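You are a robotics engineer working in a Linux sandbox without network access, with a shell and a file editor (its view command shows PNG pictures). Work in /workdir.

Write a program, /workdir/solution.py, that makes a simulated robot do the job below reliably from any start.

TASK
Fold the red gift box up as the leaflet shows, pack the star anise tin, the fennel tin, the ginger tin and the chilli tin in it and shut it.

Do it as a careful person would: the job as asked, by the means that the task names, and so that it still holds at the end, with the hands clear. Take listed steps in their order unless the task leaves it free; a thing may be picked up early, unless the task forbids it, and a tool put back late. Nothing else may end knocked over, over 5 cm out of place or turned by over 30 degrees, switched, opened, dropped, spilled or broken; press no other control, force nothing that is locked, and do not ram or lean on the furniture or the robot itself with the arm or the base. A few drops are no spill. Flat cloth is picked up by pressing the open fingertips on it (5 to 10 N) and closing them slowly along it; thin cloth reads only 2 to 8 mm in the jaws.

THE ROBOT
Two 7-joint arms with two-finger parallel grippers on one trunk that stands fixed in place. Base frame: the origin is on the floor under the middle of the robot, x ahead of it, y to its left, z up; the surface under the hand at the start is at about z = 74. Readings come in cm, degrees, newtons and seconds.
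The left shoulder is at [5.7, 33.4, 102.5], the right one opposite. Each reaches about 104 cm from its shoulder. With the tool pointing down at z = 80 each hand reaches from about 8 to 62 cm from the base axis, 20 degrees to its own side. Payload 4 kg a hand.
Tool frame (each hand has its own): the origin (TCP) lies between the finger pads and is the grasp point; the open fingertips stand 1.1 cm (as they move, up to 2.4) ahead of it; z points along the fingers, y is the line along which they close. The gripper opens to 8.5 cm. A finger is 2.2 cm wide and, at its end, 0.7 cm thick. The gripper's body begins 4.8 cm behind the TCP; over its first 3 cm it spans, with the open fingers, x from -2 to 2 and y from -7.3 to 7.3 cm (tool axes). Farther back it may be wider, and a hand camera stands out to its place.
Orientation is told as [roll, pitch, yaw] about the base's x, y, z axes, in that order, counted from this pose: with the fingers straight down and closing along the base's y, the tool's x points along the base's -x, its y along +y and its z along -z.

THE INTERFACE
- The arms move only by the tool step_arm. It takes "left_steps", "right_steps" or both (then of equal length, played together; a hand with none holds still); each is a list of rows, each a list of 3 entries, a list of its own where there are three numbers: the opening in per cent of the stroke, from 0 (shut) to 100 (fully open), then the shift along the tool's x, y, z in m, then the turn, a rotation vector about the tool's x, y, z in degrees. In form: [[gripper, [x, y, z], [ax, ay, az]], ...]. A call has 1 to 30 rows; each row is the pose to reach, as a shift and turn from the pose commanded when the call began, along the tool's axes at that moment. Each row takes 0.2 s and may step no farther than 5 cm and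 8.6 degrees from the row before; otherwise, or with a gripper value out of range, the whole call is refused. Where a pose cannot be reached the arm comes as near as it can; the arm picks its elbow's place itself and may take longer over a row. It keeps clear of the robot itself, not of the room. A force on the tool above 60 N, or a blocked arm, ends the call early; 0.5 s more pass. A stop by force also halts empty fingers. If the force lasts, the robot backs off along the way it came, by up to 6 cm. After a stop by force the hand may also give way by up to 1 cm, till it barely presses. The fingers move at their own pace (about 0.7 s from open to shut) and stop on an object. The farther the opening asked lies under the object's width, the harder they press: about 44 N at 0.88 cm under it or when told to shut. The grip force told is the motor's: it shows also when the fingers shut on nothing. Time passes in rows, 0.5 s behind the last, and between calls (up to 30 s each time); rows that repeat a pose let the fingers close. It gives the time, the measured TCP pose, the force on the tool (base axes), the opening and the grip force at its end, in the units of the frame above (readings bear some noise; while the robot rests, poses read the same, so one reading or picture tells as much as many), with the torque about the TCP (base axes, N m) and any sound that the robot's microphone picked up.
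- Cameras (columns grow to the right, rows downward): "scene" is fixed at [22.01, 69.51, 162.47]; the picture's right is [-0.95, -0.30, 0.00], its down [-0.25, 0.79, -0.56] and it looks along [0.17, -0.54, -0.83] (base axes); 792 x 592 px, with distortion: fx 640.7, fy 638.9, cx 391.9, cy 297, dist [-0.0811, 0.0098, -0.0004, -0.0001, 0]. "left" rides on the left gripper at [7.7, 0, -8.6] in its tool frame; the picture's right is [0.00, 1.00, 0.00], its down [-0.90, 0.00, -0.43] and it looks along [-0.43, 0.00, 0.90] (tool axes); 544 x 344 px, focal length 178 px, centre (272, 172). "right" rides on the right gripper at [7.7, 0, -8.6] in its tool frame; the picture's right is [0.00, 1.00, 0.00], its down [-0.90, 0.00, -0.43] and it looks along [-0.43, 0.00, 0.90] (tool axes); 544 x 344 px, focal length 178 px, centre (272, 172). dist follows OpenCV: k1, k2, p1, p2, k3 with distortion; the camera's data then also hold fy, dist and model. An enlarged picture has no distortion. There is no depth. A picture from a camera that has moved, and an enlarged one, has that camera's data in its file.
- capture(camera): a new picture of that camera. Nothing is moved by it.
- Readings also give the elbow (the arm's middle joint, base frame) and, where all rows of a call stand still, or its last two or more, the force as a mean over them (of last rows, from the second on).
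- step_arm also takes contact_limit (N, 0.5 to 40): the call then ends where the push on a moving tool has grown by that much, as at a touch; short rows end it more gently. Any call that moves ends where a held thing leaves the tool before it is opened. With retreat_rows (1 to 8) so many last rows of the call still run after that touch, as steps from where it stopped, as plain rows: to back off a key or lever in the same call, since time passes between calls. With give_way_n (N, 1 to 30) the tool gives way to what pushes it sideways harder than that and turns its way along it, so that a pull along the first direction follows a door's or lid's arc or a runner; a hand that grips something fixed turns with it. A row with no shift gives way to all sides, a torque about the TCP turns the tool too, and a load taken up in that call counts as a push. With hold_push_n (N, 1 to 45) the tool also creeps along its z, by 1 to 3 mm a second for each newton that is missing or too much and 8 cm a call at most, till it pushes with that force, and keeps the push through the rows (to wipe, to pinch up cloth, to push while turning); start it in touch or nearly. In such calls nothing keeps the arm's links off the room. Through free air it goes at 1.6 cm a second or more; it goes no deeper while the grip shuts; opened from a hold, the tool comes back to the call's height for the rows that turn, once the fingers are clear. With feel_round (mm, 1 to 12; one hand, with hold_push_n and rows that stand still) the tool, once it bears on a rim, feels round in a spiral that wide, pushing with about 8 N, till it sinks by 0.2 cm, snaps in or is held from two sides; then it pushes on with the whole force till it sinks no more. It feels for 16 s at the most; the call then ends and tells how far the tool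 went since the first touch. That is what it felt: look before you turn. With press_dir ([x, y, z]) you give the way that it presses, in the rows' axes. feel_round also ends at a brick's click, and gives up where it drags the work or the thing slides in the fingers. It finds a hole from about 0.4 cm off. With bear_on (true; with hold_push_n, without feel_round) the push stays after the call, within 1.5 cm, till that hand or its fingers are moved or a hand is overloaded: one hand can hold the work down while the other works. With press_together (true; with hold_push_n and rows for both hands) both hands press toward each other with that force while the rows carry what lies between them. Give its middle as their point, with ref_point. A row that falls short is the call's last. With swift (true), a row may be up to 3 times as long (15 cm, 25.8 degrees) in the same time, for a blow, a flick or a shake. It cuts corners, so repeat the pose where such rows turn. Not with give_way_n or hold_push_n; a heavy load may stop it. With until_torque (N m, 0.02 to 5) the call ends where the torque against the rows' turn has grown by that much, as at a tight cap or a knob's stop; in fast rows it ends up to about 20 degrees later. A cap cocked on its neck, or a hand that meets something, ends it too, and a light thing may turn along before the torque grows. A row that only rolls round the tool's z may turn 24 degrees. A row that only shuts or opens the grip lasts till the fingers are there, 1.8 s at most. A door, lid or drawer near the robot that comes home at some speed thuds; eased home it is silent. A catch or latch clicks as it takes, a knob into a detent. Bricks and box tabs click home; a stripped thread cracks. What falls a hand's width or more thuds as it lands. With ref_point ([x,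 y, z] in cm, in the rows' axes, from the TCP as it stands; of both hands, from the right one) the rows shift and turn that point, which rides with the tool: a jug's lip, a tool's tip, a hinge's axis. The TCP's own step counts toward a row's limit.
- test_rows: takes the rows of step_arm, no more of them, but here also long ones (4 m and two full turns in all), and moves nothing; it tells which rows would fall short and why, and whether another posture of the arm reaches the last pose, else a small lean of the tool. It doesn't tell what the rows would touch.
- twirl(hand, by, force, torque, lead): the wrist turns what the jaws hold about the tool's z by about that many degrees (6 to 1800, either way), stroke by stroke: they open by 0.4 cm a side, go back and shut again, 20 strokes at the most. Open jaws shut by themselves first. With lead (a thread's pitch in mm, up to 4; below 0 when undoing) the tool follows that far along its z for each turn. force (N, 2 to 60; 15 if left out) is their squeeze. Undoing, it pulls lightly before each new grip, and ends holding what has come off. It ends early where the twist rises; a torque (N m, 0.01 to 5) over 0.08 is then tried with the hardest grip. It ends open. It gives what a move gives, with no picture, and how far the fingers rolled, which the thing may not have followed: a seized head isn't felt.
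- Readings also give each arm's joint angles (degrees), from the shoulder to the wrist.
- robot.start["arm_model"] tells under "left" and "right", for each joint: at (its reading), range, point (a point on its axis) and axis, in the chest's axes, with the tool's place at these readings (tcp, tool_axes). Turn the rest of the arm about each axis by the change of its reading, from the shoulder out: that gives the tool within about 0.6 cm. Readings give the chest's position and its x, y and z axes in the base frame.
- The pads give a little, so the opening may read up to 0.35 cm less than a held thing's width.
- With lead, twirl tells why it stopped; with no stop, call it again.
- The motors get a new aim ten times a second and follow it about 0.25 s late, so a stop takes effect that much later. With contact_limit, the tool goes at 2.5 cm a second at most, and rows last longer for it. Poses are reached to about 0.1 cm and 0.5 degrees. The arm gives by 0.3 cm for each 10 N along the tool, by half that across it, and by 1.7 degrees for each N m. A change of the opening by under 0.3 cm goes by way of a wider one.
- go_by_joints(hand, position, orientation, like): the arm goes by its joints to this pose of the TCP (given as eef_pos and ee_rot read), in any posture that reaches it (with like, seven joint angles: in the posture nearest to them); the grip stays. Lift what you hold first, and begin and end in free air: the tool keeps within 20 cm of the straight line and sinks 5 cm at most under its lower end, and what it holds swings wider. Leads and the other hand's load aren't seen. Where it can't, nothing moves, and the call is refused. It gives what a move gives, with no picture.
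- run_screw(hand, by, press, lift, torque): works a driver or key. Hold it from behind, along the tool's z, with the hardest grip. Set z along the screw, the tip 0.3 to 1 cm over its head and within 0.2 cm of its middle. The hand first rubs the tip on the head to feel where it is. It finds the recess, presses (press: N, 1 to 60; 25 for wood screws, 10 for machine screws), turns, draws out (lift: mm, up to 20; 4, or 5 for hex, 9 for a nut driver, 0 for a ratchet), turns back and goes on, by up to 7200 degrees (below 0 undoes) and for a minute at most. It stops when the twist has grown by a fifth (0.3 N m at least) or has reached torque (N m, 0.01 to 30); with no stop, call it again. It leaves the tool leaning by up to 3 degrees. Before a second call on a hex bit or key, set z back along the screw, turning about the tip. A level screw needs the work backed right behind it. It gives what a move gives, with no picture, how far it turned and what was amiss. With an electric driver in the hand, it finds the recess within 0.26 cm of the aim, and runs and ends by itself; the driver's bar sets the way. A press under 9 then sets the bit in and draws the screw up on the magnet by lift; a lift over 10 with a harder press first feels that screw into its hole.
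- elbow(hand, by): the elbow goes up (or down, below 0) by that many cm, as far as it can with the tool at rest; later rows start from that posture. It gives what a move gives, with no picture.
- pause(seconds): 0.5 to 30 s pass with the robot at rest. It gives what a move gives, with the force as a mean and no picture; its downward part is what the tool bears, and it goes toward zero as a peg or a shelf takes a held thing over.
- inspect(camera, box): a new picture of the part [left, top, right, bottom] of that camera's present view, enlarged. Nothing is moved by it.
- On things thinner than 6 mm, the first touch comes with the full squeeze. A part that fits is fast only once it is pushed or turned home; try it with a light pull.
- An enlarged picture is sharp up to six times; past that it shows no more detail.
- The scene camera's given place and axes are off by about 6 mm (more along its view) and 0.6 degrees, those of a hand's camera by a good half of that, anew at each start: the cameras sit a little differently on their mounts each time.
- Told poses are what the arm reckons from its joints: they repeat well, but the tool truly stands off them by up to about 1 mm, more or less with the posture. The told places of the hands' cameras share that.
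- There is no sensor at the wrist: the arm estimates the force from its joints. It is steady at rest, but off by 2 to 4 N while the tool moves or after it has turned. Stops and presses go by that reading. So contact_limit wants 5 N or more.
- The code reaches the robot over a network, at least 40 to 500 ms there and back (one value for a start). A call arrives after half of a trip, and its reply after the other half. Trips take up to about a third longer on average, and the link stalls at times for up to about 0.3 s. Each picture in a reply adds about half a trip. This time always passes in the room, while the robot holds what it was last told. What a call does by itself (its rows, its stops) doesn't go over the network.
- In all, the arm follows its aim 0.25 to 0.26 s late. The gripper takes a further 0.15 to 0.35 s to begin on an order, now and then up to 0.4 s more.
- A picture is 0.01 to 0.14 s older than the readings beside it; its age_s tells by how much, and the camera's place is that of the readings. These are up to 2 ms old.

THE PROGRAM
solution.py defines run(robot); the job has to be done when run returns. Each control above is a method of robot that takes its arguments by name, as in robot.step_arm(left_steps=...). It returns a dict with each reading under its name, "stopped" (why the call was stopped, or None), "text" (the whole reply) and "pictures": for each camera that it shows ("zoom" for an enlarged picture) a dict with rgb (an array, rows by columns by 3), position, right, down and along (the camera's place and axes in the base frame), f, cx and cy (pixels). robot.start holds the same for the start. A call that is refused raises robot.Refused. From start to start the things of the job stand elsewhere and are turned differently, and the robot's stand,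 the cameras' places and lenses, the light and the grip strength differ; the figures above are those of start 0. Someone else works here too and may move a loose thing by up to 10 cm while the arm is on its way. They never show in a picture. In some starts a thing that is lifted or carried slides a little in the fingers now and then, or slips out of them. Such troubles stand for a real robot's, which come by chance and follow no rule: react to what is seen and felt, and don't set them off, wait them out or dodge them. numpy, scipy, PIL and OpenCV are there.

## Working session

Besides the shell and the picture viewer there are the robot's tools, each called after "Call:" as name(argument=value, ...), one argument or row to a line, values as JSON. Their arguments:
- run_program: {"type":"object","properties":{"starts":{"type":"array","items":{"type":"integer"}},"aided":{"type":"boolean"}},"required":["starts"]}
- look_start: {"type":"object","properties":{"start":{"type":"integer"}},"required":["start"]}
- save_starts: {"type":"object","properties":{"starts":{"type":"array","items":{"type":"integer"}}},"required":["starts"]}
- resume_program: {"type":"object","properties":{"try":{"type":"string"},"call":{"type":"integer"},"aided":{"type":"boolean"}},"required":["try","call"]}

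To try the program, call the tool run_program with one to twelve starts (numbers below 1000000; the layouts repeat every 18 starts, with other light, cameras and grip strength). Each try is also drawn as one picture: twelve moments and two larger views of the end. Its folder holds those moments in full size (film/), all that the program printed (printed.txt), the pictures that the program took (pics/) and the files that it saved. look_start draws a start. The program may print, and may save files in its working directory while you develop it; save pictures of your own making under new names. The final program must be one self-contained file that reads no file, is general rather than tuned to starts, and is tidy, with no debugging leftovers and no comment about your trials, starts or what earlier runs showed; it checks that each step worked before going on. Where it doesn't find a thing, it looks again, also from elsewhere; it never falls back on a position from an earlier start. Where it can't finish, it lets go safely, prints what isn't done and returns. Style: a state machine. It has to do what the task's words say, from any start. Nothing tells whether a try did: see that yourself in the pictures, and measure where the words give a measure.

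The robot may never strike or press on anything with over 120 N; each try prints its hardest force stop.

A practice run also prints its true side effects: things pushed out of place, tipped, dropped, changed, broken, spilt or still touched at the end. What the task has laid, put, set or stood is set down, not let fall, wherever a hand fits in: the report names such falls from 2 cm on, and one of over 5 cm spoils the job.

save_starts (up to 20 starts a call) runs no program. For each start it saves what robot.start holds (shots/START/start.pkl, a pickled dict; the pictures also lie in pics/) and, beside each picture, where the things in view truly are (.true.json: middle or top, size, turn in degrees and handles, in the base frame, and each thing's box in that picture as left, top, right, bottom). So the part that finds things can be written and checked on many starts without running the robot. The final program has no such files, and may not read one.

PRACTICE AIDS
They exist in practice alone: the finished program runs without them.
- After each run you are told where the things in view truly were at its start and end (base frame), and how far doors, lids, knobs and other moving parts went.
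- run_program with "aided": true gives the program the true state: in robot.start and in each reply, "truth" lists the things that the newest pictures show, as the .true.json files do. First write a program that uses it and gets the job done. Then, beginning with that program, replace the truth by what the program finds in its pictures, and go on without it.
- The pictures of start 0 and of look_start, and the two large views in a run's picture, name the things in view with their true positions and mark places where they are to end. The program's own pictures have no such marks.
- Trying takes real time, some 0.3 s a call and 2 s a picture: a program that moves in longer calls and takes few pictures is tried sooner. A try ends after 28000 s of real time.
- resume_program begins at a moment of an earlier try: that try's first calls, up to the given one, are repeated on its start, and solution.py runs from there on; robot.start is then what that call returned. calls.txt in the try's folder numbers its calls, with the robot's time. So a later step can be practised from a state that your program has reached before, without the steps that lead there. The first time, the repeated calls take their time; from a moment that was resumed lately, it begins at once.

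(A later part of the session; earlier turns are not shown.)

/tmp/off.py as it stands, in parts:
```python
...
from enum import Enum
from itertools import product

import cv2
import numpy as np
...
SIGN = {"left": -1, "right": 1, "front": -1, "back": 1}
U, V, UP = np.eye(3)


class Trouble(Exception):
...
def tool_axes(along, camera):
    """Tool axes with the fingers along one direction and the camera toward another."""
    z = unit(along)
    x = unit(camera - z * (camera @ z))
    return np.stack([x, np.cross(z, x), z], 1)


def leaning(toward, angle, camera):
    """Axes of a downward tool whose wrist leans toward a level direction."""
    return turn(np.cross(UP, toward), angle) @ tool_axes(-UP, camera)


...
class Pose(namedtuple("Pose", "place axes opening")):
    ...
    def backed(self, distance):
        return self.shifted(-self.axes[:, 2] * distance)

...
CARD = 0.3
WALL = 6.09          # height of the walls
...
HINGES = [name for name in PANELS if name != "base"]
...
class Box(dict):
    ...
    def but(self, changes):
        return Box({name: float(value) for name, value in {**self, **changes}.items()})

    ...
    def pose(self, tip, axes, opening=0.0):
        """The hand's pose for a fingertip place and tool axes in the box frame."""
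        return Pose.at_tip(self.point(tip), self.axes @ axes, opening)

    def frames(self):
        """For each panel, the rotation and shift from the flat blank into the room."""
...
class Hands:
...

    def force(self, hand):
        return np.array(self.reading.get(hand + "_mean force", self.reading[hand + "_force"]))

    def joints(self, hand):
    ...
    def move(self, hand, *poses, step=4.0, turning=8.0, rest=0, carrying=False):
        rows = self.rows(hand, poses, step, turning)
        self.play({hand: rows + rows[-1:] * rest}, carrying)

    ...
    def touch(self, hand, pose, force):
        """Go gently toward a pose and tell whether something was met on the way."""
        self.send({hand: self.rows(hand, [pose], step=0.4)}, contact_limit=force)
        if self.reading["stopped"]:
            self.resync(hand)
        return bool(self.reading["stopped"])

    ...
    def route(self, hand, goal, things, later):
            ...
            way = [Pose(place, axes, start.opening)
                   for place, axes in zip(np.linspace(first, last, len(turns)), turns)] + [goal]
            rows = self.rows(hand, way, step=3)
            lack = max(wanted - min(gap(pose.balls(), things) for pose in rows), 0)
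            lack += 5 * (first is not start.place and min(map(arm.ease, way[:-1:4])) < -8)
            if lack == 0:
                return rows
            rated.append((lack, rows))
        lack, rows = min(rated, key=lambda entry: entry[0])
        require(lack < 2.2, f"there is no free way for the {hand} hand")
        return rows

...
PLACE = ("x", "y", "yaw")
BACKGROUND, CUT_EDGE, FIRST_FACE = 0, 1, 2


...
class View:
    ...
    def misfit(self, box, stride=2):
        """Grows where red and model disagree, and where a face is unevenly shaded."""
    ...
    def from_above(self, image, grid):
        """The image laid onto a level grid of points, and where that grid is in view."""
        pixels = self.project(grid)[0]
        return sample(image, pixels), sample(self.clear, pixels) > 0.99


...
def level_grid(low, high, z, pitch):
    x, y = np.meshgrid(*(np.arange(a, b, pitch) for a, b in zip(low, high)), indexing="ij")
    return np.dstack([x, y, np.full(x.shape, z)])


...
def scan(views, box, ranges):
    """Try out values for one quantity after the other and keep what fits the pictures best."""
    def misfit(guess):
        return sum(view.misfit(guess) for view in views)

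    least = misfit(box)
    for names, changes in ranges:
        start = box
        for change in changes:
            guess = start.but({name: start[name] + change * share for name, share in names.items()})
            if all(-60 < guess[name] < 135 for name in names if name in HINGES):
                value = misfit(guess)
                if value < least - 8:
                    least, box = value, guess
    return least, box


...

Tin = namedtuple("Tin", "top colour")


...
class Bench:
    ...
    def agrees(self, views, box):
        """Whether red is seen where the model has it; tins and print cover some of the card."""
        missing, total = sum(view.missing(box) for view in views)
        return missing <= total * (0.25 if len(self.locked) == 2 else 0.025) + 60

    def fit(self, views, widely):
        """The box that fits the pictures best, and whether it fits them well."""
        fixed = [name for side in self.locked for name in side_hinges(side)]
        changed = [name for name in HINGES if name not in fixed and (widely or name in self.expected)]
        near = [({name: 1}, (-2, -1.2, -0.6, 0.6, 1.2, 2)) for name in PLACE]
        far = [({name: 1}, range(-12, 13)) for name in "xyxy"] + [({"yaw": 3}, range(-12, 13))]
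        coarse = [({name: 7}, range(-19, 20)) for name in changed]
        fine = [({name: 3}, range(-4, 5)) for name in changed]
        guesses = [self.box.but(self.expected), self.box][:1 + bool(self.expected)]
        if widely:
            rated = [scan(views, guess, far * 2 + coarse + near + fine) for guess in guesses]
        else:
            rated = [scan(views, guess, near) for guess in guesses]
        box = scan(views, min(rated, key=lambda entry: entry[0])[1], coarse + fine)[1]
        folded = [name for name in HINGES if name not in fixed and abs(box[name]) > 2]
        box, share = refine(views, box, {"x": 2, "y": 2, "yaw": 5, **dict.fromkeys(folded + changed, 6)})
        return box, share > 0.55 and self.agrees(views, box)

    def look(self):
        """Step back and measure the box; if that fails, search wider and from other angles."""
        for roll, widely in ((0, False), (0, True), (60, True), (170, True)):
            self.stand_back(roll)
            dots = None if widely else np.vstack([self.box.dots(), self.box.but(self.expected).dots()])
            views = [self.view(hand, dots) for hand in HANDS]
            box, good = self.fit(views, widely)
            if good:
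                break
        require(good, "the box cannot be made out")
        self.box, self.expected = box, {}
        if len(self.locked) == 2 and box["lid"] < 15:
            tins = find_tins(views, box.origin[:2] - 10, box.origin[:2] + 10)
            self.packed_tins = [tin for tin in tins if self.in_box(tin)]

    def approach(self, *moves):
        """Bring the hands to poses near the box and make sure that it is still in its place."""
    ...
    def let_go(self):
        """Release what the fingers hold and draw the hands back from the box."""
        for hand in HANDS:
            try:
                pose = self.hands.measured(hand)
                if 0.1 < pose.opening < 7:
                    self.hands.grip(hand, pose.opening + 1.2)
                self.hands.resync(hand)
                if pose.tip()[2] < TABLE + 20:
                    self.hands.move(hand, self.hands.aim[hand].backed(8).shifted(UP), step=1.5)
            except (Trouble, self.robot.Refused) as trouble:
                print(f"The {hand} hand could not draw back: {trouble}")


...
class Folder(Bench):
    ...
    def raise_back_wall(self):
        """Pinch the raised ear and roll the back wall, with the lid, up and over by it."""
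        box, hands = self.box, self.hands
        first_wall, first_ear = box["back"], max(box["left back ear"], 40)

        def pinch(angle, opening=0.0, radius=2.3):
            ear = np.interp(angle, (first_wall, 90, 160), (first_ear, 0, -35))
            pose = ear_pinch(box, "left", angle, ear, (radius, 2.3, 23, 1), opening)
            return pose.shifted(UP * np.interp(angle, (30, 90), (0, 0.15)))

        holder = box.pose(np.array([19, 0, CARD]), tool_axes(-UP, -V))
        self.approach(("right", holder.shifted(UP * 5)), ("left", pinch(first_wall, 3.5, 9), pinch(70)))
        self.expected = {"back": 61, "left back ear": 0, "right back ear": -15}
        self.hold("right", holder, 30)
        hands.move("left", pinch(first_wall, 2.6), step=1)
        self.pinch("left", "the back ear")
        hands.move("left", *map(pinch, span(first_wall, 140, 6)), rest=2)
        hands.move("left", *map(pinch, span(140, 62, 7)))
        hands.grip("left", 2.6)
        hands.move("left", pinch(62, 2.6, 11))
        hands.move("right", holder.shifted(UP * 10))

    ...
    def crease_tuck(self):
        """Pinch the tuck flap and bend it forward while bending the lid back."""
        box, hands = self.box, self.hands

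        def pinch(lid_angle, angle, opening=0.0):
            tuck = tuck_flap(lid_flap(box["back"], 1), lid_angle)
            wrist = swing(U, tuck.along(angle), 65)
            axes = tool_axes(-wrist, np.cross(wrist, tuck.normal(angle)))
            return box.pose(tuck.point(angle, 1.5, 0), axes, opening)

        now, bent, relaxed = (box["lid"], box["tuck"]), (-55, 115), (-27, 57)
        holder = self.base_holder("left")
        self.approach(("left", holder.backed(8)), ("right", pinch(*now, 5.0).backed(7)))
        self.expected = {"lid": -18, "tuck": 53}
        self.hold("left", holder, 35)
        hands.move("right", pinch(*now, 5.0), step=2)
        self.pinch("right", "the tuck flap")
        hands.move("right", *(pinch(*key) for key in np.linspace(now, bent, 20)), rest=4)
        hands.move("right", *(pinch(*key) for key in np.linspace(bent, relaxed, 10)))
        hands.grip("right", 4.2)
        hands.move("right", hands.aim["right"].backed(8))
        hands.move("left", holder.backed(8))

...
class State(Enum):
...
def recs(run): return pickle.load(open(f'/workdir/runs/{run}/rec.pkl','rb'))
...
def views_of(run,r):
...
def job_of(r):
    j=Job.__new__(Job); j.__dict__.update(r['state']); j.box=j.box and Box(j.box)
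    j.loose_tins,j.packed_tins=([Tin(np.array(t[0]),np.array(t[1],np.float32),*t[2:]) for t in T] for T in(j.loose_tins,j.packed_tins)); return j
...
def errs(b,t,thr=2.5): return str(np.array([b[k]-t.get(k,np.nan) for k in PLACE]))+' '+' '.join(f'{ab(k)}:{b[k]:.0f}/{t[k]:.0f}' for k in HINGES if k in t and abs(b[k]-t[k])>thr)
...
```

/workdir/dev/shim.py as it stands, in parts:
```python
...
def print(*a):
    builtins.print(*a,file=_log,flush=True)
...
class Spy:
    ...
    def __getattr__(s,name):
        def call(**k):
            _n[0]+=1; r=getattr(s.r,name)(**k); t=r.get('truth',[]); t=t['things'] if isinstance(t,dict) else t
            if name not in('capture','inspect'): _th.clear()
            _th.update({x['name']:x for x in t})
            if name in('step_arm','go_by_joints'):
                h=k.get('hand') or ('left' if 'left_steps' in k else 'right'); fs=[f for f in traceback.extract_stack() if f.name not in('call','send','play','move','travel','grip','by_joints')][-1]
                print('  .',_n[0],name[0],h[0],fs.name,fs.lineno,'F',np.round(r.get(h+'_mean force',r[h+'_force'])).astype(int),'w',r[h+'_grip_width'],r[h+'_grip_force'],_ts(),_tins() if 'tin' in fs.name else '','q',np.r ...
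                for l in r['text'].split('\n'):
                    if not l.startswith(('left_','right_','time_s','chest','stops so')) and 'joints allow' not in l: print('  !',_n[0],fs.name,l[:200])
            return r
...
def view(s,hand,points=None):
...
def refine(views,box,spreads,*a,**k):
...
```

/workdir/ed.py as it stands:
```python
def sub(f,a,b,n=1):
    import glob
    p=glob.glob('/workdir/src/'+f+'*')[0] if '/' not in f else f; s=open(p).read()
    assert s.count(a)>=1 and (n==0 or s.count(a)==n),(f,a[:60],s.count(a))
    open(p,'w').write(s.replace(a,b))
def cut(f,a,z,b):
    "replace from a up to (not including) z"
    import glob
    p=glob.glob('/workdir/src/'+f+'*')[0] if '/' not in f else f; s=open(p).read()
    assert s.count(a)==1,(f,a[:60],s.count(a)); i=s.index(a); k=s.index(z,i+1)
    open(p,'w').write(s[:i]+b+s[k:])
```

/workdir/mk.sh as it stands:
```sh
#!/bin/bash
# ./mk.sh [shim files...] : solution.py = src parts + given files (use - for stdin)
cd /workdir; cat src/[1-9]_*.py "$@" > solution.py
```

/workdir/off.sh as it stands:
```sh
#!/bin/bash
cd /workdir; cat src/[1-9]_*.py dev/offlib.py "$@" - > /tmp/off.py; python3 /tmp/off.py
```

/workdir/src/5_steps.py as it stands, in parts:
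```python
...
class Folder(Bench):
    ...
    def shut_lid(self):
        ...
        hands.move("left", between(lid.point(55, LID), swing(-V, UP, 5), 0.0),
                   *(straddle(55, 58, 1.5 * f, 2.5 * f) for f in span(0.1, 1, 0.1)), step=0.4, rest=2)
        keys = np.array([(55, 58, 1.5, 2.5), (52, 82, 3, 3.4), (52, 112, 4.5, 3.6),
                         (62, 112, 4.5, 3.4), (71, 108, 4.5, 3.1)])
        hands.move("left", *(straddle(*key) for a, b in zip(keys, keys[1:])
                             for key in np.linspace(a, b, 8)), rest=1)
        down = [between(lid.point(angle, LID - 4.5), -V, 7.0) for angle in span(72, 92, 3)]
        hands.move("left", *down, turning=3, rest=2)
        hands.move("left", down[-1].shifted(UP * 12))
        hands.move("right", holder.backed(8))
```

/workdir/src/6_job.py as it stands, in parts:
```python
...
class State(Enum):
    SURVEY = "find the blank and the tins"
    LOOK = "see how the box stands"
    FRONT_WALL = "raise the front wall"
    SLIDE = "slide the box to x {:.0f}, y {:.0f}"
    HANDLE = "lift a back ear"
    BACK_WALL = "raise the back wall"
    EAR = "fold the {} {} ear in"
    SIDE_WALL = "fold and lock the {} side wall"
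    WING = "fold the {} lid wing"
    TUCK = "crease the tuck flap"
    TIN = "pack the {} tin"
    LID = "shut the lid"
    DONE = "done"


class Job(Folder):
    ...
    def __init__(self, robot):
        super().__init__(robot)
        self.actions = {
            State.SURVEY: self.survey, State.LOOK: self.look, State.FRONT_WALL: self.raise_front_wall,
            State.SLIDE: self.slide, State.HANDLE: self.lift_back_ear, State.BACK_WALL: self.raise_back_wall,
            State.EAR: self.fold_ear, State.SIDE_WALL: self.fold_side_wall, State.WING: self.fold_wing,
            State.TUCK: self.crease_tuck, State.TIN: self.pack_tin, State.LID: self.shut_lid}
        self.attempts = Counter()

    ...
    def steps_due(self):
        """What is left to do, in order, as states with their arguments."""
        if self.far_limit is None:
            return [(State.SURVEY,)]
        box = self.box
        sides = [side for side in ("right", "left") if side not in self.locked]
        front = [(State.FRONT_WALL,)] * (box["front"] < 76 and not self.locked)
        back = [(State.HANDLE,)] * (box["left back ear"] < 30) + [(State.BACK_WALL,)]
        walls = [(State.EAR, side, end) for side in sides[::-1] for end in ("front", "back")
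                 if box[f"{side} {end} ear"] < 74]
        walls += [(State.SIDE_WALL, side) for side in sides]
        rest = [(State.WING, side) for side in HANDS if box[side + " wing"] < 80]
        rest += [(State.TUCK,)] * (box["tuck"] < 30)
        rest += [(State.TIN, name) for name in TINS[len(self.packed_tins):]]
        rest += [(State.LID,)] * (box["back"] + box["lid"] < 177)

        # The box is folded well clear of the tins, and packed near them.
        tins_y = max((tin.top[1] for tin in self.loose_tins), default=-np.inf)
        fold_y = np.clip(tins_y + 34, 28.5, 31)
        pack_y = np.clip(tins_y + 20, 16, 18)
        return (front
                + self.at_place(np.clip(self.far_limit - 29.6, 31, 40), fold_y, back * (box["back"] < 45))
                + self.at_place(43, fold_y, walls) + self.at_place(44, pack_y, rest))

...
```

View /tmp/a.png

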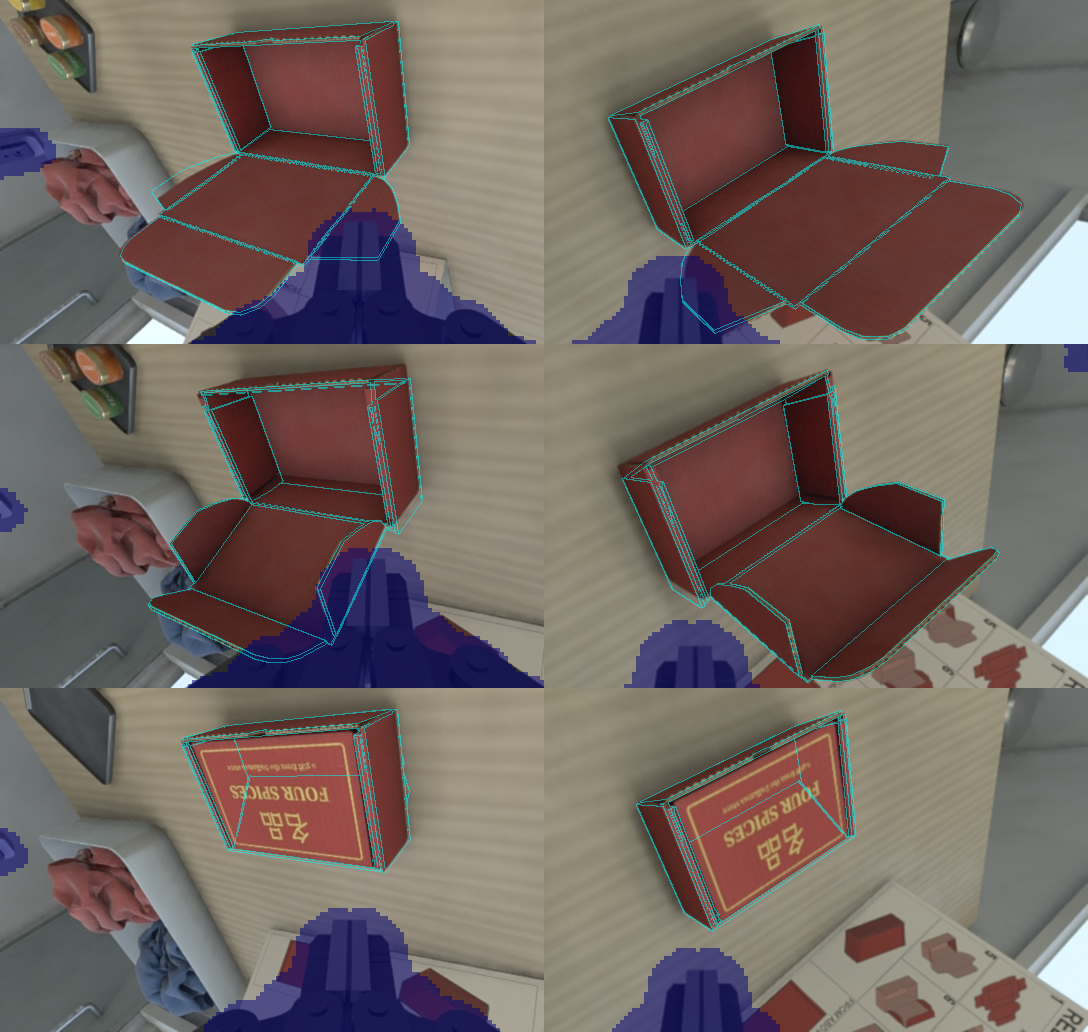

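```bash
cd /workdir; python3 - <<'E'
from ed import *
sub('2','''    def force(self, hand):
        return np.array(self.reading.get(hand + "_mean force", self.reading[hand + "_force"]))
''','''    def force(self, hand):
        return np.array(self.reading[hand + "_force"])
''')
sub('3','''            if all(-60 < guess[name] < 135 for name in names if name in HINGES):
                value = misfit(guess)
                if value < least - 8:
                    least, box = value, guess
''','''            if name in PLACE or -60 < guess[name] < FOLD_LIMITS.get(name, 135):
                value = misfit(guess)
                if value < least - 8:
                    least, box = value, guess
''')
sub('3','''    for names, changes in ranges:
        start = box
        for change in changes:
            guess = start.but({name: start[name] + change * share for name, share in names.items()})
''','''    for name, changes in ranges:
        start = box
        for change in changes:
            guess = start.but({name: start[name] + change})
''')
sub('3','''BACKGROUND, CUT_EDGE, FIRST_FACE = 0, 1, 2
''','''FOLD_LIMITS = {"front": 97, "back": 97, "lid": 95}
BACKGROUND, CUT_EDGE, FIRST_FACE = 0, 1, 2
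''')
cut('4','        near = [({name: 1}','    def look','''        near = [(name, (-2, -1.2, -0.6, 0.6, 1.2, 2)) for name in PLACE]
        far = [(name, range(-12, 13)) for name in "xyxy"] + [("yaw", range(-36, 37, 3))]
        coarse = [(name, range(-133, 134, 7)) for name in changed]
        fine = [(name, range(-12, 13, 3)) for name in changed]

        def finish(guess):
            box = scan(views, guess, coarse + fine)[1]
            folded = [name for name in HINGES if name not in fixed and abs(box[name]) > 2]
            box, share = refine(views, box, {"x": 2, "y": 2, "yaw": 5, **dict.fromkeys(folded + changed, 6)})
            return sum(view.misfit(box, 1) for view in views), box, share

        guesses = [self.box.but(self.expected), self.box][:1 + bool(self.expected)]
        shifted = min((scan(views, guess, far * 2 + coarse + near + fine if widely else near)
                       for guess in guesses), key=first_item)[1]
        _, box, share = min(map(finish, [shifted, guesses[0]][:1 + (shifted != guesses[0])]), key=first_item)
        return box, share > 0.5 and self.agrees(views, box)

''')
sub('1','from itertools import product\n','from itertools import product\nfrom operator import itemgetter\n')
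sub('1','U, V, UP = np.eye(3)\n','U, V, UP = np.eye(3)\nfirst_item = itemgetter(0)\n')
for p in '25': sub(p,'key=lambda entry: entry[0]','key=first_item',0)
sub('4','''                    self.hands.move(hand, self.hands.aim[hand].backed(8).shifted(UP), step=1.5)
''','''                    lifted = self.hands.aim[hand].shifted(UP * 2.5)
                    self.hands.move(hand, lifted, lifted.backed(7), step=1.5)
''')
sub('5','holder = box.pose(np.array([19, 0, CARD]), tool_axes(-UP, -V))','holder = box.pose(np.array([20, 0, CARD]), leaning(U, 10, -V))')
sub('5','self.expected = {"back": 61, "left back ear": 0, "right back ear": -15}','self.expected = {"back": 61, "left back ear": 0, "right back ear": -15, "right wing": 0}')
sub('5','self.expected = {"lid": -18, "tuck": 53}','self.expected = {"back": 85, "lid": -16, "tuck": 53}')
sub('dev/shim.py',"np.round(r.get(h+'_mean force',r[h+'_force'])).astype(int)","np.round(r[h+'_force']).astype(int)")
E
./off.sh <<'E'
run='058_start2'; R=[r for r in recs(run) if r.get('kind')=='fit']
for r in R:
    vs=views_of(run,r); j=job_of(r); t0=time.time(); b,good=j.fit(vs,False); print(r['n'],good,errs(b,r['truth']),{k:round(b[k]) for k in('back','lid','tuck','front')},round(time.time()-t0,1))
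E
grep -n "meet_edge" runs/058_start2/log.txt | cut -c1-150; grep -n "front wall\|back wall\| lid\"" shots/0/pics/000_scene.true.json | head
```

```text
43 True [0.09 0.11 0.26]  {'back': 0, 'lid': 0, 'tuck': 0, 'front': 96} 1.5
56 True [0.08 0.15 0.18]  {'back': 0, 'lid': 0, 'tuck': 0, 'front': 96} 0.5
73 True [0.12 0.11 0.17]  {'back': 0, 'lid': 0, 'tuck': 0, 'front': 96} 0.8
91 True [0.09 0.11 0.19] rw:0/-14 {'back': 62, 'lid': 0, 'tuck': 0, 'front': 96} 1.5
104 True [ 0.11  0.17 -0.14] rw:0/-14 {'back': 59, 'lid': 0, 'tuck': 0, 'front': 94} 0.5
120 True [ 0.1   0.11 -0.26] rw:0/-14 {'back': 59, 'lid': 0, 'tuck': 0, 'front': 87} 1.3
136 True [ 0.09  0.15 -0.19] rw:0/-14 {'back': 60, 'lid': 0, 'tuck': 0, 'front': 87} 0.9
151 True [ 0.04  0.08 -0.  ] rw:0/-14 {'back': 60, 'lid': 0, 'tuck': 0, 'front': 89} 1.4
165 True [0.05 0.08 0.02] rw:0/-14 {'back': 61, 'lid': 0, 'tuck': 0, 'front': 89} 0.9
209 True [0.08 0.08 0.17] rw:0/-14 {'back': 90, 'lid': 0, 'tuck': 0, 'front': 87} 1.2
246 True [0.14 0.11 0.09] lt:90/94 rw:0/-14 {'back': 88, 'lid': 0, 'tuck': 0, 'front': 87} 1.6
259 True [ 0.12  0.12 -0.32] lt:90/94 rw:0/-14 {'back': 88, 'lid': 0, 'tuck': 0, 'front': 87} 0.6
275 True [ 0.15  0.07 -0.22] lt:90/93 rw:0/-14 {'back': 92, 'lid': -3, 'tuck': 0, 'front': 87} 2.1
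289 True [ 0.13  0.1  -0.34] lt:90/93 li:90/86 {'back': 94, 'lid': -5, 'tuck': 0, 'front': 87} 1.3
309 True [ 0.12  0.16 -0.03] li:90/87 {'back': 88, 'lid': -18, 'tuck': 54, 'front': 87} 2.0
313 True [0.12 0.17 0.06] li:90/87 lw:91/89 {'back': 90, 'lid': -22, 'tuck': 55, 'front': 86} 1.7
331 True [ 0.13  0.16 -0.06]  {'back': 85, 'lid': -14, 'tuck': 53, 'front': 87} 0.4
349 True [ 0.13  0.17 -0.05]  {'back': 86, 'lid': -16, 'tuck': 54, 'front': 87} 0.3
367 True [ 0.13  0.17 -0.05]  {'back': 86, 'lid': -16, 'tuck': 54, 'front': 87} 0.3
385 True [ 0.12  0.16 -0.07]  {'back': 86, 'lid': -16, 'tuck': 54, 'front': 87} 0.3
404 True [ 0.13  0.14 -0.04]  {'back': 92, 'lid': 77, 'tuck': 104, 'front': 87} 1.6
25:  . 30 s r meet_edge 960 F [0 1 2] w 0.0 15.9 x=33.5 y=16.3 yaw=-82.0  q [77, 47, 3, 90, -4, 43, 116]
26:  . 31 s r meet_edge 961 F [-7  1  4] w 0.0 9.9 x=33.5 y=16.3 yaw=-82.0  q [76, 48, 3, 89, -3, 43, 116]
27:  . 32 s r meet_edge 967 F [-12  -2   6] w 0.0 9.8 x=33.5 y=16.3 yaw=-82.0  q [76, 48, 2, 88, -3, 43, 117]
28:  . 33 s r meet_edge 967 F [-15  -2   7] w 0.0 10.1 x=33.5 y=16.3 yaw=-82.0  q [75, 49, 2, 88, -4, 44, 117]
29:  . 34 s r meet_edge 967 F [-17  -3   7] w 0.0 10.0 x=33.5 y=16.3 yaw=-82.0  q [75, 49, 2, 88, -4, 44, 117]
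56:  . 64 s l meet_edge 960 F [ 1  3 -1] w 0.0 16.2 x=31.9 y=28.0 yaw=-90.0  q [-43, 40, -32, 120, 42, 30, 69]
57:  . 65 s l meet_edge 961 F [ 2 13 -1] w 0.0 9.8 x=32.0 y=28.0 yaw=-90.0  q [-40, 41, -30, 121, 43, 29, 66]
158:  . 173 s r meet_edge 960 F [1 0 1] w 0.0 16.6 F=89 B=61 lfe=84 lbe=85 rfe=82 x=43.6 y=28.1 yaw=-91.1  q [54, 47, 16, 93, -18, 43, 58]
159:  . 174 s r meet_edge 961 F [ -1 -13   8] w 0.0 10.1 F=89 B=61 lfe=84 lbe=85 rfe=82 x=43.6 y=28.1 yaw=-91.1  q [55, 48, 16, 91, -17, 44, 57]
201:  . 216 s l meet_edge 960 F [ 2  2 -2] w 0.0 15.7 F=87 B=90 x=43.5 y=28.5 yaw=-92.3  q [-33, 40, -6, 110, 8, 31, -67]
202:  . 217 s l meet_edge 961 F [ 1 16 -2] w 0.0 10.5 F=87 B=90 x=43.5 y=28.6 yaw=-92.3  q [-30, 40, -5, 111, 8, 29, -68]
1:{"time_s": 0.0, "things": [{"name": "red gift box", "centre": [38.5, 24.1, 74.1], "size": [20.6, 12.3, 0.3], "yaw": -105.0, "tilt": 0, "foot_top_z": [74.0, 74.3], "box": [305, 302, 444, 438]}, {"name": "star anise tin", "centre": [36.9, -6.5, 76.0], "size": [4.6, 4.6, 3.2], "yaw": -14.0, "tilt": 0, "foot_top_z": [74.4, 77.6], "box": [426, 207, 436, 225]}, {"name": "red gift box inside", "top": [38.9, 24.0, 74.3], "size": [16.2, 9.6], "yaw": -105.0}, {"name": "fennel tin", "centre": [29.4, -8.6, 76.0], "size": [4.6, 4.6, 3.2], "yaw": 11.0, "tilt": 0, "foot_top_z": [74.4, 77.6]}, {"name": "ginger tin", "centre": [39.0, -14.0, 76.0], "size": [4.6, 4.6, 3.2], "yaw": 36.0, "tilt": 0, "foot_top_z": [74.4, 77.6], "box": [426, 176, 452, 205]}, {"name": "chilli tin", "centre": [31.5, -16.1, 76.0], "size": [4.6, 4.6, 3.2], "yaw": 61.0, "tilt": 0, "foot_top_z": [74.4, 77.6]}, {"name": "red gift box back wall", "centre": [47.4, 21.7, 74.1], "moves": "turns", "axis": [-0.26, -0.96, 0.0], "pivot": [44.4, 22.5, 74.1], "now": -0.0, "shut_open": [90.0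, 0.0], "box": [276, 288, 379, 395]}, {"name": "red gift box left back ear", "centre": [50.6, 34.0, 74.1], "handles": [[50.8, 36.2, 74.1]], "moves": "turns", "axis": [0.96, -0.26, 0.0], "pivot": [50.1, 31.3, 74.1], "now": 0.0, "shut_open": [90.0, 0.0], "box": [261, 375, 305, 421]}, {"name": "red gift box left outer wall", "centre": [42.0, 37.0, 74.1], "moves": "turns", "axis": [0.96, -0.26, 0.0], "pivot": [41.2, 34.1, 74.1], "now": 0.0, "shut_open": [90.0, 0.0], "box": [280, 396, 373, 473]}, {"name": "red gift box left wall top", "centre": [42.9, 40.3, 74.1], "moves": "turns", "axis": [0.96, -0.26, 0.0], "pivot": [42.8, 39.9, 74.1], "now": 0.0, "shut_open": [90.0, 0.0], "box": [280, 428, 347, 474]}, {"name": "red gift box left lid wing", "centre": [59.2, 30.3, 74.1], "handles": [[61.1, 32.0, 74.1]], "moves": "turns", "axis": [0.96, -0.26, 0.0], "pivot": [58.4, 28.2, 74.1], "now": 0.0, "shut_open": [90.0, 0.0], "box": [211, 337, 277, 380]}, {"name": "red gift box lid", "centre": [56.1, 19.3, 74.1], "moves": "turns", "axis": [-0.26, -0.96, 0.0], "pivot": [50.3, 20.9, 74.1], "now": -0.0, "shut_open": [90.0, 0.0], "box": [221, 264, 347, 371]}, {"name": "red gift box left inner wall", "centre": [43.8, 43.5, 74.1], "handles": [[44.4, 45.6, 74.1]], "moves": "turns", "axis": [0.96, -0.26, 0.0], "pivot": [43.0, 40.6, 74.1], "now": 0.0, "shut_open": [90.0, 0.0], "box": [256, 431, 344, 508]}, {"name": "red gift box left front ear", "centre": [33.1, 38.8, 74.1], "handles": [[34.1, 40.8, 74.1]], "moves": "turns", "axis": [0.96, -0.26, 0.0], "pivot": [32.2, 36.2, 74.1], "now": -0.0, "shut_open": [90.0, 0.0], "box": [355, 437, 408, 484]}, {"name": "red gift box front wall", "centre": [29.6, 26.5, 74.1], "moves": "turns", "axis": [0.26, 0.96, 0.0], "pivot": [32.6, 25.7, 74.1], "now": 0.0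, "shut_open": [90.0, 0.0], "box": [374, 339, 477, 458]}, {"name": "red gift box right back ear", "centre": [43.9, 9.4, 74.1], "handles": [[42.9, 7.4, 74.1]], "moves": "turns", "axis": [-0.96, 0.26, 0.0], "pivot": [44.8, 12.0, 74.1], "now": 0.0, "shut_open": [90.0, 0.0], "box": [351, 270, 395, 303]}]}
```

```bash
cd /workdir; python3 - <<'E'
from ed import *
sub('3','''Tin = namedtuple("Tin", "top colour")
''','''def match_print(views, box):
    """The angle of a nearly shut lid at which both cameras see its print in the same place."""
    grid = level_grid((-8.5, 14), (8.5, 23.5), 0, 0.1)
    rated = []
    for angle in np.arange(55, 97, 0.5):
        axes, shift = box.but({"back": 90, "lid": angle}).frames()["lid"]
        prints, seen = zip(*(view.from_above(view.paleness, grid @ axes.T + shift) for view in views))
        seen = np.all(seen, 0)
        rated.append((np.corrcoef(np.array(prints)[:, seen])[0, 1] if seen.mean() > 0.3 else 0, angle))
    likeness, angle = max(rated)
    return angle if likeness > 0.5 else None


Tin = namedtuple("Tin", "top colour")
''')
E
./off.sh <<'E'
run='058_start2'; R=[r for r in recs(run) if r.get('kind')=='fit'][-2:]
for r in R:
    vs=views_of(run,r); j=job_of(r); b,good=j.fit(vs,False); t0=time.time(); print(match_print(vs,b),time.time()-t0)
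    grid = level_grid((-8.5, 14), (8.5, 23.5), 0, 0.1)
    for angle in (70,80,85,88,89,90,91,92,95):
        axes, shift = b.but({"back": 90, "lid": angle}).frames()["lid"]
        prints, seen = zip(*(view.from_above(view.paleness, grid @ axes.T + shift) for view in vs))
        print(angle,np.corrcoef(np.array(prints)[:, np.all(seen,0)])[0, 1].round(2),end='; ')
E
```

```text
None 0.2600998878479004
70 -0.04; 80 -0.16; 85 -0.14; 88 -0.16; 89 -0.18; 90 -0.19; 91 -0.19; 92 -0.19; 95 -0.16; 91.5 0.34485387802124023
70 0.03; 80 0.31; 85 0.52; 88 0.61; 89 0.68; 90 0.77; 91 0.93; 92 0.94; 95 0.61; 
```

```bash
cd /workdir; python3 - <<'E'
from ed import *
sub('4','''        return box, share > 0.5 and self.agrees(views, box)
''','''        if box["lid"] > 60:
            box = box.but({"back": 90, "lid": match_print(views, box) or box["back"] + box["lid"] - 90})
        return box, share > 0.5 and self.agrees(views, box)
''')
sub('5','''        hands.move("left", down[-1].shifted(UP * 12))
        hands.move("right", holder.backed(8))
''','''        hands.move("left", down[-1].shifted(UP * 12))
        hands.move("right", holder.backed(8))

    def press_lid(self):
        """Press down a lid that stands ajar with its flap already tucked in."""
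        down = self.box.pose(np.array([0, -3, WALL]), leaning(-U, 10, -V))
        self.approach(("left", down.shifted(UP * 7)))
        self.expected = {"lid": 90}
        self.hands.touch("left", down, 12)
        self.hands.move("left", down.shifted(UP * 9))
''')
sub('6','''    DONE = "done"''','''    PRESS = "press the lid home"
    DONE = "done"''')
sub('6','State.LID: self.shut_lid}','State.LID: self.shut_lid,\n            State.PRESS: self.press_lid}')
sub('6','''        rest += [(State.LID,)] * (box["back"] + box["lid"] < 177)
''','''        rest += [(State.LID,)] * (box["lid"] < 68) + [(State.PRESS,)] * (box["lid"] < 87)
''')
E
./mk.sh dev/shim.py; python3 -c "import solution"
```

```text
(no output)
```

Call:
run_program(
  starts=[0,1,3,4,5,6,7,8,9,10,11,12],
  aided=true,
)

```text
start 0: the program ran to its end; ended at 1197 s after 469 calls; force stops 1, the hardest at 60 N; side effects: none; picture: runs/059_start0/film.png
truly, at the start (base frame, cm): red gift box middle [38.5, 24.1, 74.1], turned -105.0 degrees; star anise tin middle [36.9, -6.5, 76.0], turned -14.0 degrees; red gift box inside top [38.9, 24.0, 74.3], turned -105.0 degrees; fennel tin middle [29.4, -8.6, 76.0], turned 11.0 degrees; ginger tin middle [39.0, -14.0, 76.0], turned 36.0 degrees; chilli tin middle [31.5, -16.1, 76.0], turned 61.0 degrees; red gift box back wall middle [47.4, 21.7, 74.1], turned to -0.0 degrees (shut 90.0, open 0.0); red gift box left back ear middle [50.6, 34.0, 74.1], turned to 0.0 degrees (shut 90.0, open 0.0); red gift box left outer wall middle [42.0, 37.0, 74.1], turned to 0.0 degrees (shut 90.0, open 0.0); red gift box left wall top middle [42.9, 40.3, 74.1], turned to 0.0 degrees (shut 90.0, open 0.0); red gift box left lid wing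 middle [59.2, 30.3, 74.1], turned to 0.0 degrees (shut 90.0, open 0.0); red gift box lid middle [56.1, 19.3, 74.1], turned to -0.0 degrees (shut 90.0, open 0.0); red gift box left inner wall middle [43.8, 43.5, 74.1], turned to 0.0 degrees (shut 90.0, open 0.0); red gift box left front ear middle [33.1, 38.8, 74.1], turned to -0.0 degrees (shut 90.0, open 0.0); red gift box front wall middle [29.6, 26.5, 74.1], turned to 0.0 degrees (shut 90.0, open 0.0); red gift box right back ear middle [43.9, 9.4, 74.1], turned to 0.0 degrees (shut 90.0, open 0.0)
truly, at the end (base frame, cm): red gift box middle [44.0, 16.1, 74.1], turned -90.0 degrees; red gift box right wall top middle [44.0, 6.1, 80.3], turned to 87.8 degrees (shut 90.0, open 0.0); red gift box left wall top middle [44.1, 26.1, 80.2], turned to 91.5 degrees (shut 90.0, open 0.0); red gift box right lid wing middle [44.0, 6.9, 77.8], turned to 89.4 degrees (shut 90.0, open 0.0); red gift box right front ear middle [40.4, 6.1, 77.2], turned to 89.5 degrees (shut 90.0, open 0.0); red gift box right outer wall middle [44.0, 5.7, 77.2], turned to 89.5 degrees (shut 90.0, open 0.0); red gift box left front ear middle [40.6, 26.1, 77.2], turned to 89.5 degrees (shut 90.0, open 0.0); red gift box left lid wing middle [44.1, 25.3, 77.8], turned to 89.0 degrees (shut 90.0, open 0.0); red gift box left outer wall middle [44.1, 26.4, 77.2], turned to 89.6 degrees (shut 90.0, open 0.0); red gift box left inner wall middle [44.1, 25.7, 77.2], turned to 87.8 degrees (shut 90.0, open 0.0); spice tray middle [34.2, -11.3, 74.6], turned 16.0 degrees; red gift box lid middle [44.1, 16.1, 80.1], turned to 90.6 degrees (shut 90.0, open 0.0); red gift box tuck flap middle [38.1, 16.1, 77.2], turned to 88.9 degrees (shut 90.0, open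 0.0); red gift box front wall middle [37.7, 16.1, 77.2], turned to 86.8 degrees (shut 90.0, open 0.0); red gift box back wall middle [50.1, 16.0, 77.2], turned to 91.2 degrees (shut 90.0, open 0.0); red t-shirt middle [68.8, -28.2, 78.8], its own corners (two of the hem, then the upper outer ends) [[78.2, -27.4, 74.7], [67.8, -30.1, 74.6], [76.9, -15.3, 75.6], [75.7, -34.2, 74.5]], the middle of its top edge [57.8, -25.0, 74.9], 12% lying open
truly, parts that move: red gift box back wall turns from 90 (shut) to 0 (open) degrees: -0 at the start, -0 to 91.2 on the way, 91.2 at the end; red gift box left back ear turns from 90 (shut) to 0 (open) degrees: 0 at the start, -24.8 to 152.9 on the way, 89.5 at the end; red gift box left outer wall turns from 90 (shut) to 0 (open) degrees: 0 at the start, 0 to 90.4 on the way, 89.6 at the end; red gift box left wall top turns from 90 (shut) to 0 (open) degrees: 0 at the start, -0.7 to 98.4 on the way, 91.5 at the end; red gift box left lid wing turns from 90 (shut) to 0 (open) degrees: 0 at the start, 0 to 163 on the way, 89 at the end; red gift box lid turns from 90 (shut) to 0 (open) degrees: -0 at the start, -40.9 to 90.6 on the way, 90.6 at the end; red gift box left inner wall turns from 90 (shut) to 0 (open) degrees: 0 at the start, 0 to 112 on the way, 87.8 at the end; red gift box left front ear turns from 90 (shut) to 0 (open) degrees: -0 at the start, -76.8 to 155.9 on the way, 89.5 at the end
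Trying to raise the front wall: stopped in row 2 (left hand): the force on the tool passed its limit at 60 N (the readings are from after the stop); t
Trying to fold and lock the right side wall: the tabs did not click
Trying to fold and lock the right side wall: the box is no longer where it was
The box is folded, packed and shut.

start 1: the program ran to its end; ended at 1141 s after 402 calls; force stops 0; side effects: none; picture: runs/059_start1/film.png
truly, at the start (base frame, cm): red gift box middle [44.5, 18.3, 74.1], turned -59.0 degrees; star anise tin middle [46.5, -30.0, 76.0], turned -102.0 degrees; red gift box inside top [44.8, 18.5, 74.3], turned -59.0 degrees; fennel tin middle [44.0, -22.6, 76.0], turned -77.0 degrees; ginger tin middle [39.1, -32.4, 76.0], turned -52.0 degrees; chilli tin middle [36.6, -25.0, 76.0], turned -27.0 degrees; red gift box right outer wall middle [51.5, 6.8, 74.1], turned to 0.0 degrees (shut 90.0, open 0.0); red gift box right wall top middle [53.2, 4.0, 74.1], turned to 0.0 degrees (shut 90.0, open 0.0); red gift box right back ear middle [58.9, 12.1, 74.1], turned to 0.0 degrees (shut 90.0, open 0.0); red gift box right inner wall middle [55.0, 1.1, 74.1], turned to 0.0 degrees (shut 90.0, open 0.0); red gift box right front ear middle [43.4, 2.7, 74.1], turned to -0.0 degrees (shut 90.0, open 0.0); red gift box back wall middle [52.3, 23.1, 74.1], turned to -0.0 degrees (shut 90.0, open 0.0); red gift box right lid wing middle [66.1, 18.1, 74.1], turned to 0.0 degrees (shut 90.0, open 0.0); red gift box front wall middle [36.6, 13.5, 74.1], turned to 0.0 degrees (shut 90.0, open 0.0); red gift box lid middle [60.0, 27.8, 74.1], turned to -0.0 degrees (shut 90.0, open 0.0); spice tray middle [41.6, -27.5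, 74.6], turned -72.0 degrees
truly, at the end (base frame, cm): red gift box middle [44.1, 16.0, 74.1], turned -90.0 degrees; red gift box right wall top middle [44.0, 6.0, 80.3], turned to 89.7 degrees (shut 90.0, open 0.0); red gift box left wall top middle [44.2, 26.0, 80.2], turned to 92.1 degrees (shut 90.0, open 0.0); red gift box right lid wing middle [44.1, 6.9, 77.9], turned to 91.4 degrees (shut 90.0, open 0.0); red gift box right front ear middle [40.4, 6.0, 77.2], turned to 89.5 degrees (shut 90.0, open 0.0); red gift box right outer wall middle [44.0, 5.7, 77.2], turned to 89.5 degrees (shut 90.0, open 0.0); red gift box left lid wing middle [44.2, 25.2, 77.9], turned to 89.8 degrees (shut 90.0, open 0.0); red gift box left front ear middle [40.6, 26.1, 77.2], turned to 89.5 degrees (shut 90.0, open 0.0); red gift box left outer wall middle [44.2, 26.4, 77.2], turned to 89.5 degrees (shut 90.0, open 0.0); red gift box left inner wall middle [44.2, 25.7, 77.2], turned to 87.3 degrees (shut 90.0, open 0.0); red gift box lid middle [44.3, 16.0, 80.2], turned to 90.8 degrees (shut 90.0, open 0.0); red gift box tuck flap middle [38.3, 16.1, 77.4], turned to 88.5 degrees (shut 90.0, open 0.0); red gift box front wall middle [37.8, 16.1, 77.2], turned to 86.2 degrees (shut 90.0, open 0.0); red gift box back wall middle [50.3, 16.0, 77.2], turned to 90.0 degrees (shut 90.0, open 0.0); spice tray middle [41.6, -27.5, 74.6], turned -72.0 degrees
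truly, parts that move: red gift box right outer wall turns from 90 (shut) to 0 (open) degrees: 0 at the start, -0.1 to 91 on the way, 89.5 at the end; red gift box right wall top turns from 90 (shut) to 0 (open) degrees: 0 at the start, -0.7 to 97.9 on the way, 89.7 at the end; red gift box right back ear turns from 90 (shut) to 0 (open) degrees: 0 at the start, -5.2 to 154.3 on the way, 89.5 at the end; red gift box right inner wall turns from 90 (shut) to 0 (open) degrees: 0 at the start, 0 to 110.8 on the way, 89.6 at the end; red gift box right front ear turns from 90 (shut) to 0 (open) degrees: -0 at the start, -76.3 to 152.2 on the way, 89.5 at the end; red gift box back wall turns from 90 (shut) to 0 (open) degrees: -0 at the start, -0 to 91.2 on the way, 90 at the end; red gift box right lid wing turns from 90 (shut) to 0 (open) degrees: 0 at the start, 0 to 163.7 on the way, 91.4 at the end; red gift box front wall turns from 90 (shut) to 0 (open) degrees: 0 at the start, 0 to 160.4 on the way, 86.2 at the end
The box is folded, packed and shut.

start 3: the program ran to its end; ended at 1147 s after 424 calls; force stops 1, the hardest at 60 N; side effects: none; picture: runs/059_start3/film.png
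truly, at the start (base frame, cm): red gift box middle [47.7, 26.7, 74.1], turned 35.0 degrees; star anise tin middle [42.5, -29.5, 76.0], turned -118.0 degrees; red gift box inside top [47.5, 27.0, 74.3], turned 35.0 degrees; fennel tin middle [42.1, -21.7, 76.0], turned -93.0 degrees; ginger tin middle [34.7, -29.8, 76.0], turned -68.0 degrees; chilli tin middle [34.4, -22.0, 76.0], turned -43.0 degrees; red gift box front wall middle [53.0, 19.2, 74.1], turned to 0.0 degrees (shut 90.0, open 0.0); red gift box left front ear middle [42.5, 12.0, 74.1], turned to -0.0 degrees (shut 90.0, open 0.0); red gift box left outer wall middle [36.7, 19.0, 74.1], turned to 0.0 degrees (shut 90.0, open 0.0); red gift box right front ear middle [63.3, 26.6, 74.1], turned to -0.0 degrees (shut 90.0, open 0.0); red gift box left wall top middle [34.0, 17.1, 74.1], turned to 0.0 degrees (shut 90.0, open 0.0); red gift box right outer wall middle [58.7, 34.4, 74.1], turned to 0.0 degrees (shut 90.0, open 0.0); red gift box back wall middle [42.4, 34.2, 74.1], turned to -0.0 degrees (shut 90.0, open 0.0); red t-shirt middle [63.8, -28.2, 78.8], its own corners (two of the hem, then the upper outer ends) [[73.2, -27.4, 74.7], [62.8, -30.1, 74.6], [71.9, -15.3, 75.6], [70.7, -34.2, 74.5]], the middle of its top edge [52.8, -25.0, 74.9], 12% lying open; red gift box left inner wall middle [31.2, 15.2, 74.1], turned to 0.0 degrees (shut 90.0, open 0.0); red gift box right wall top middle [61.5, 36.3, 74.1], turned to 0.0 degrees (shut 90.0, open 0.0)
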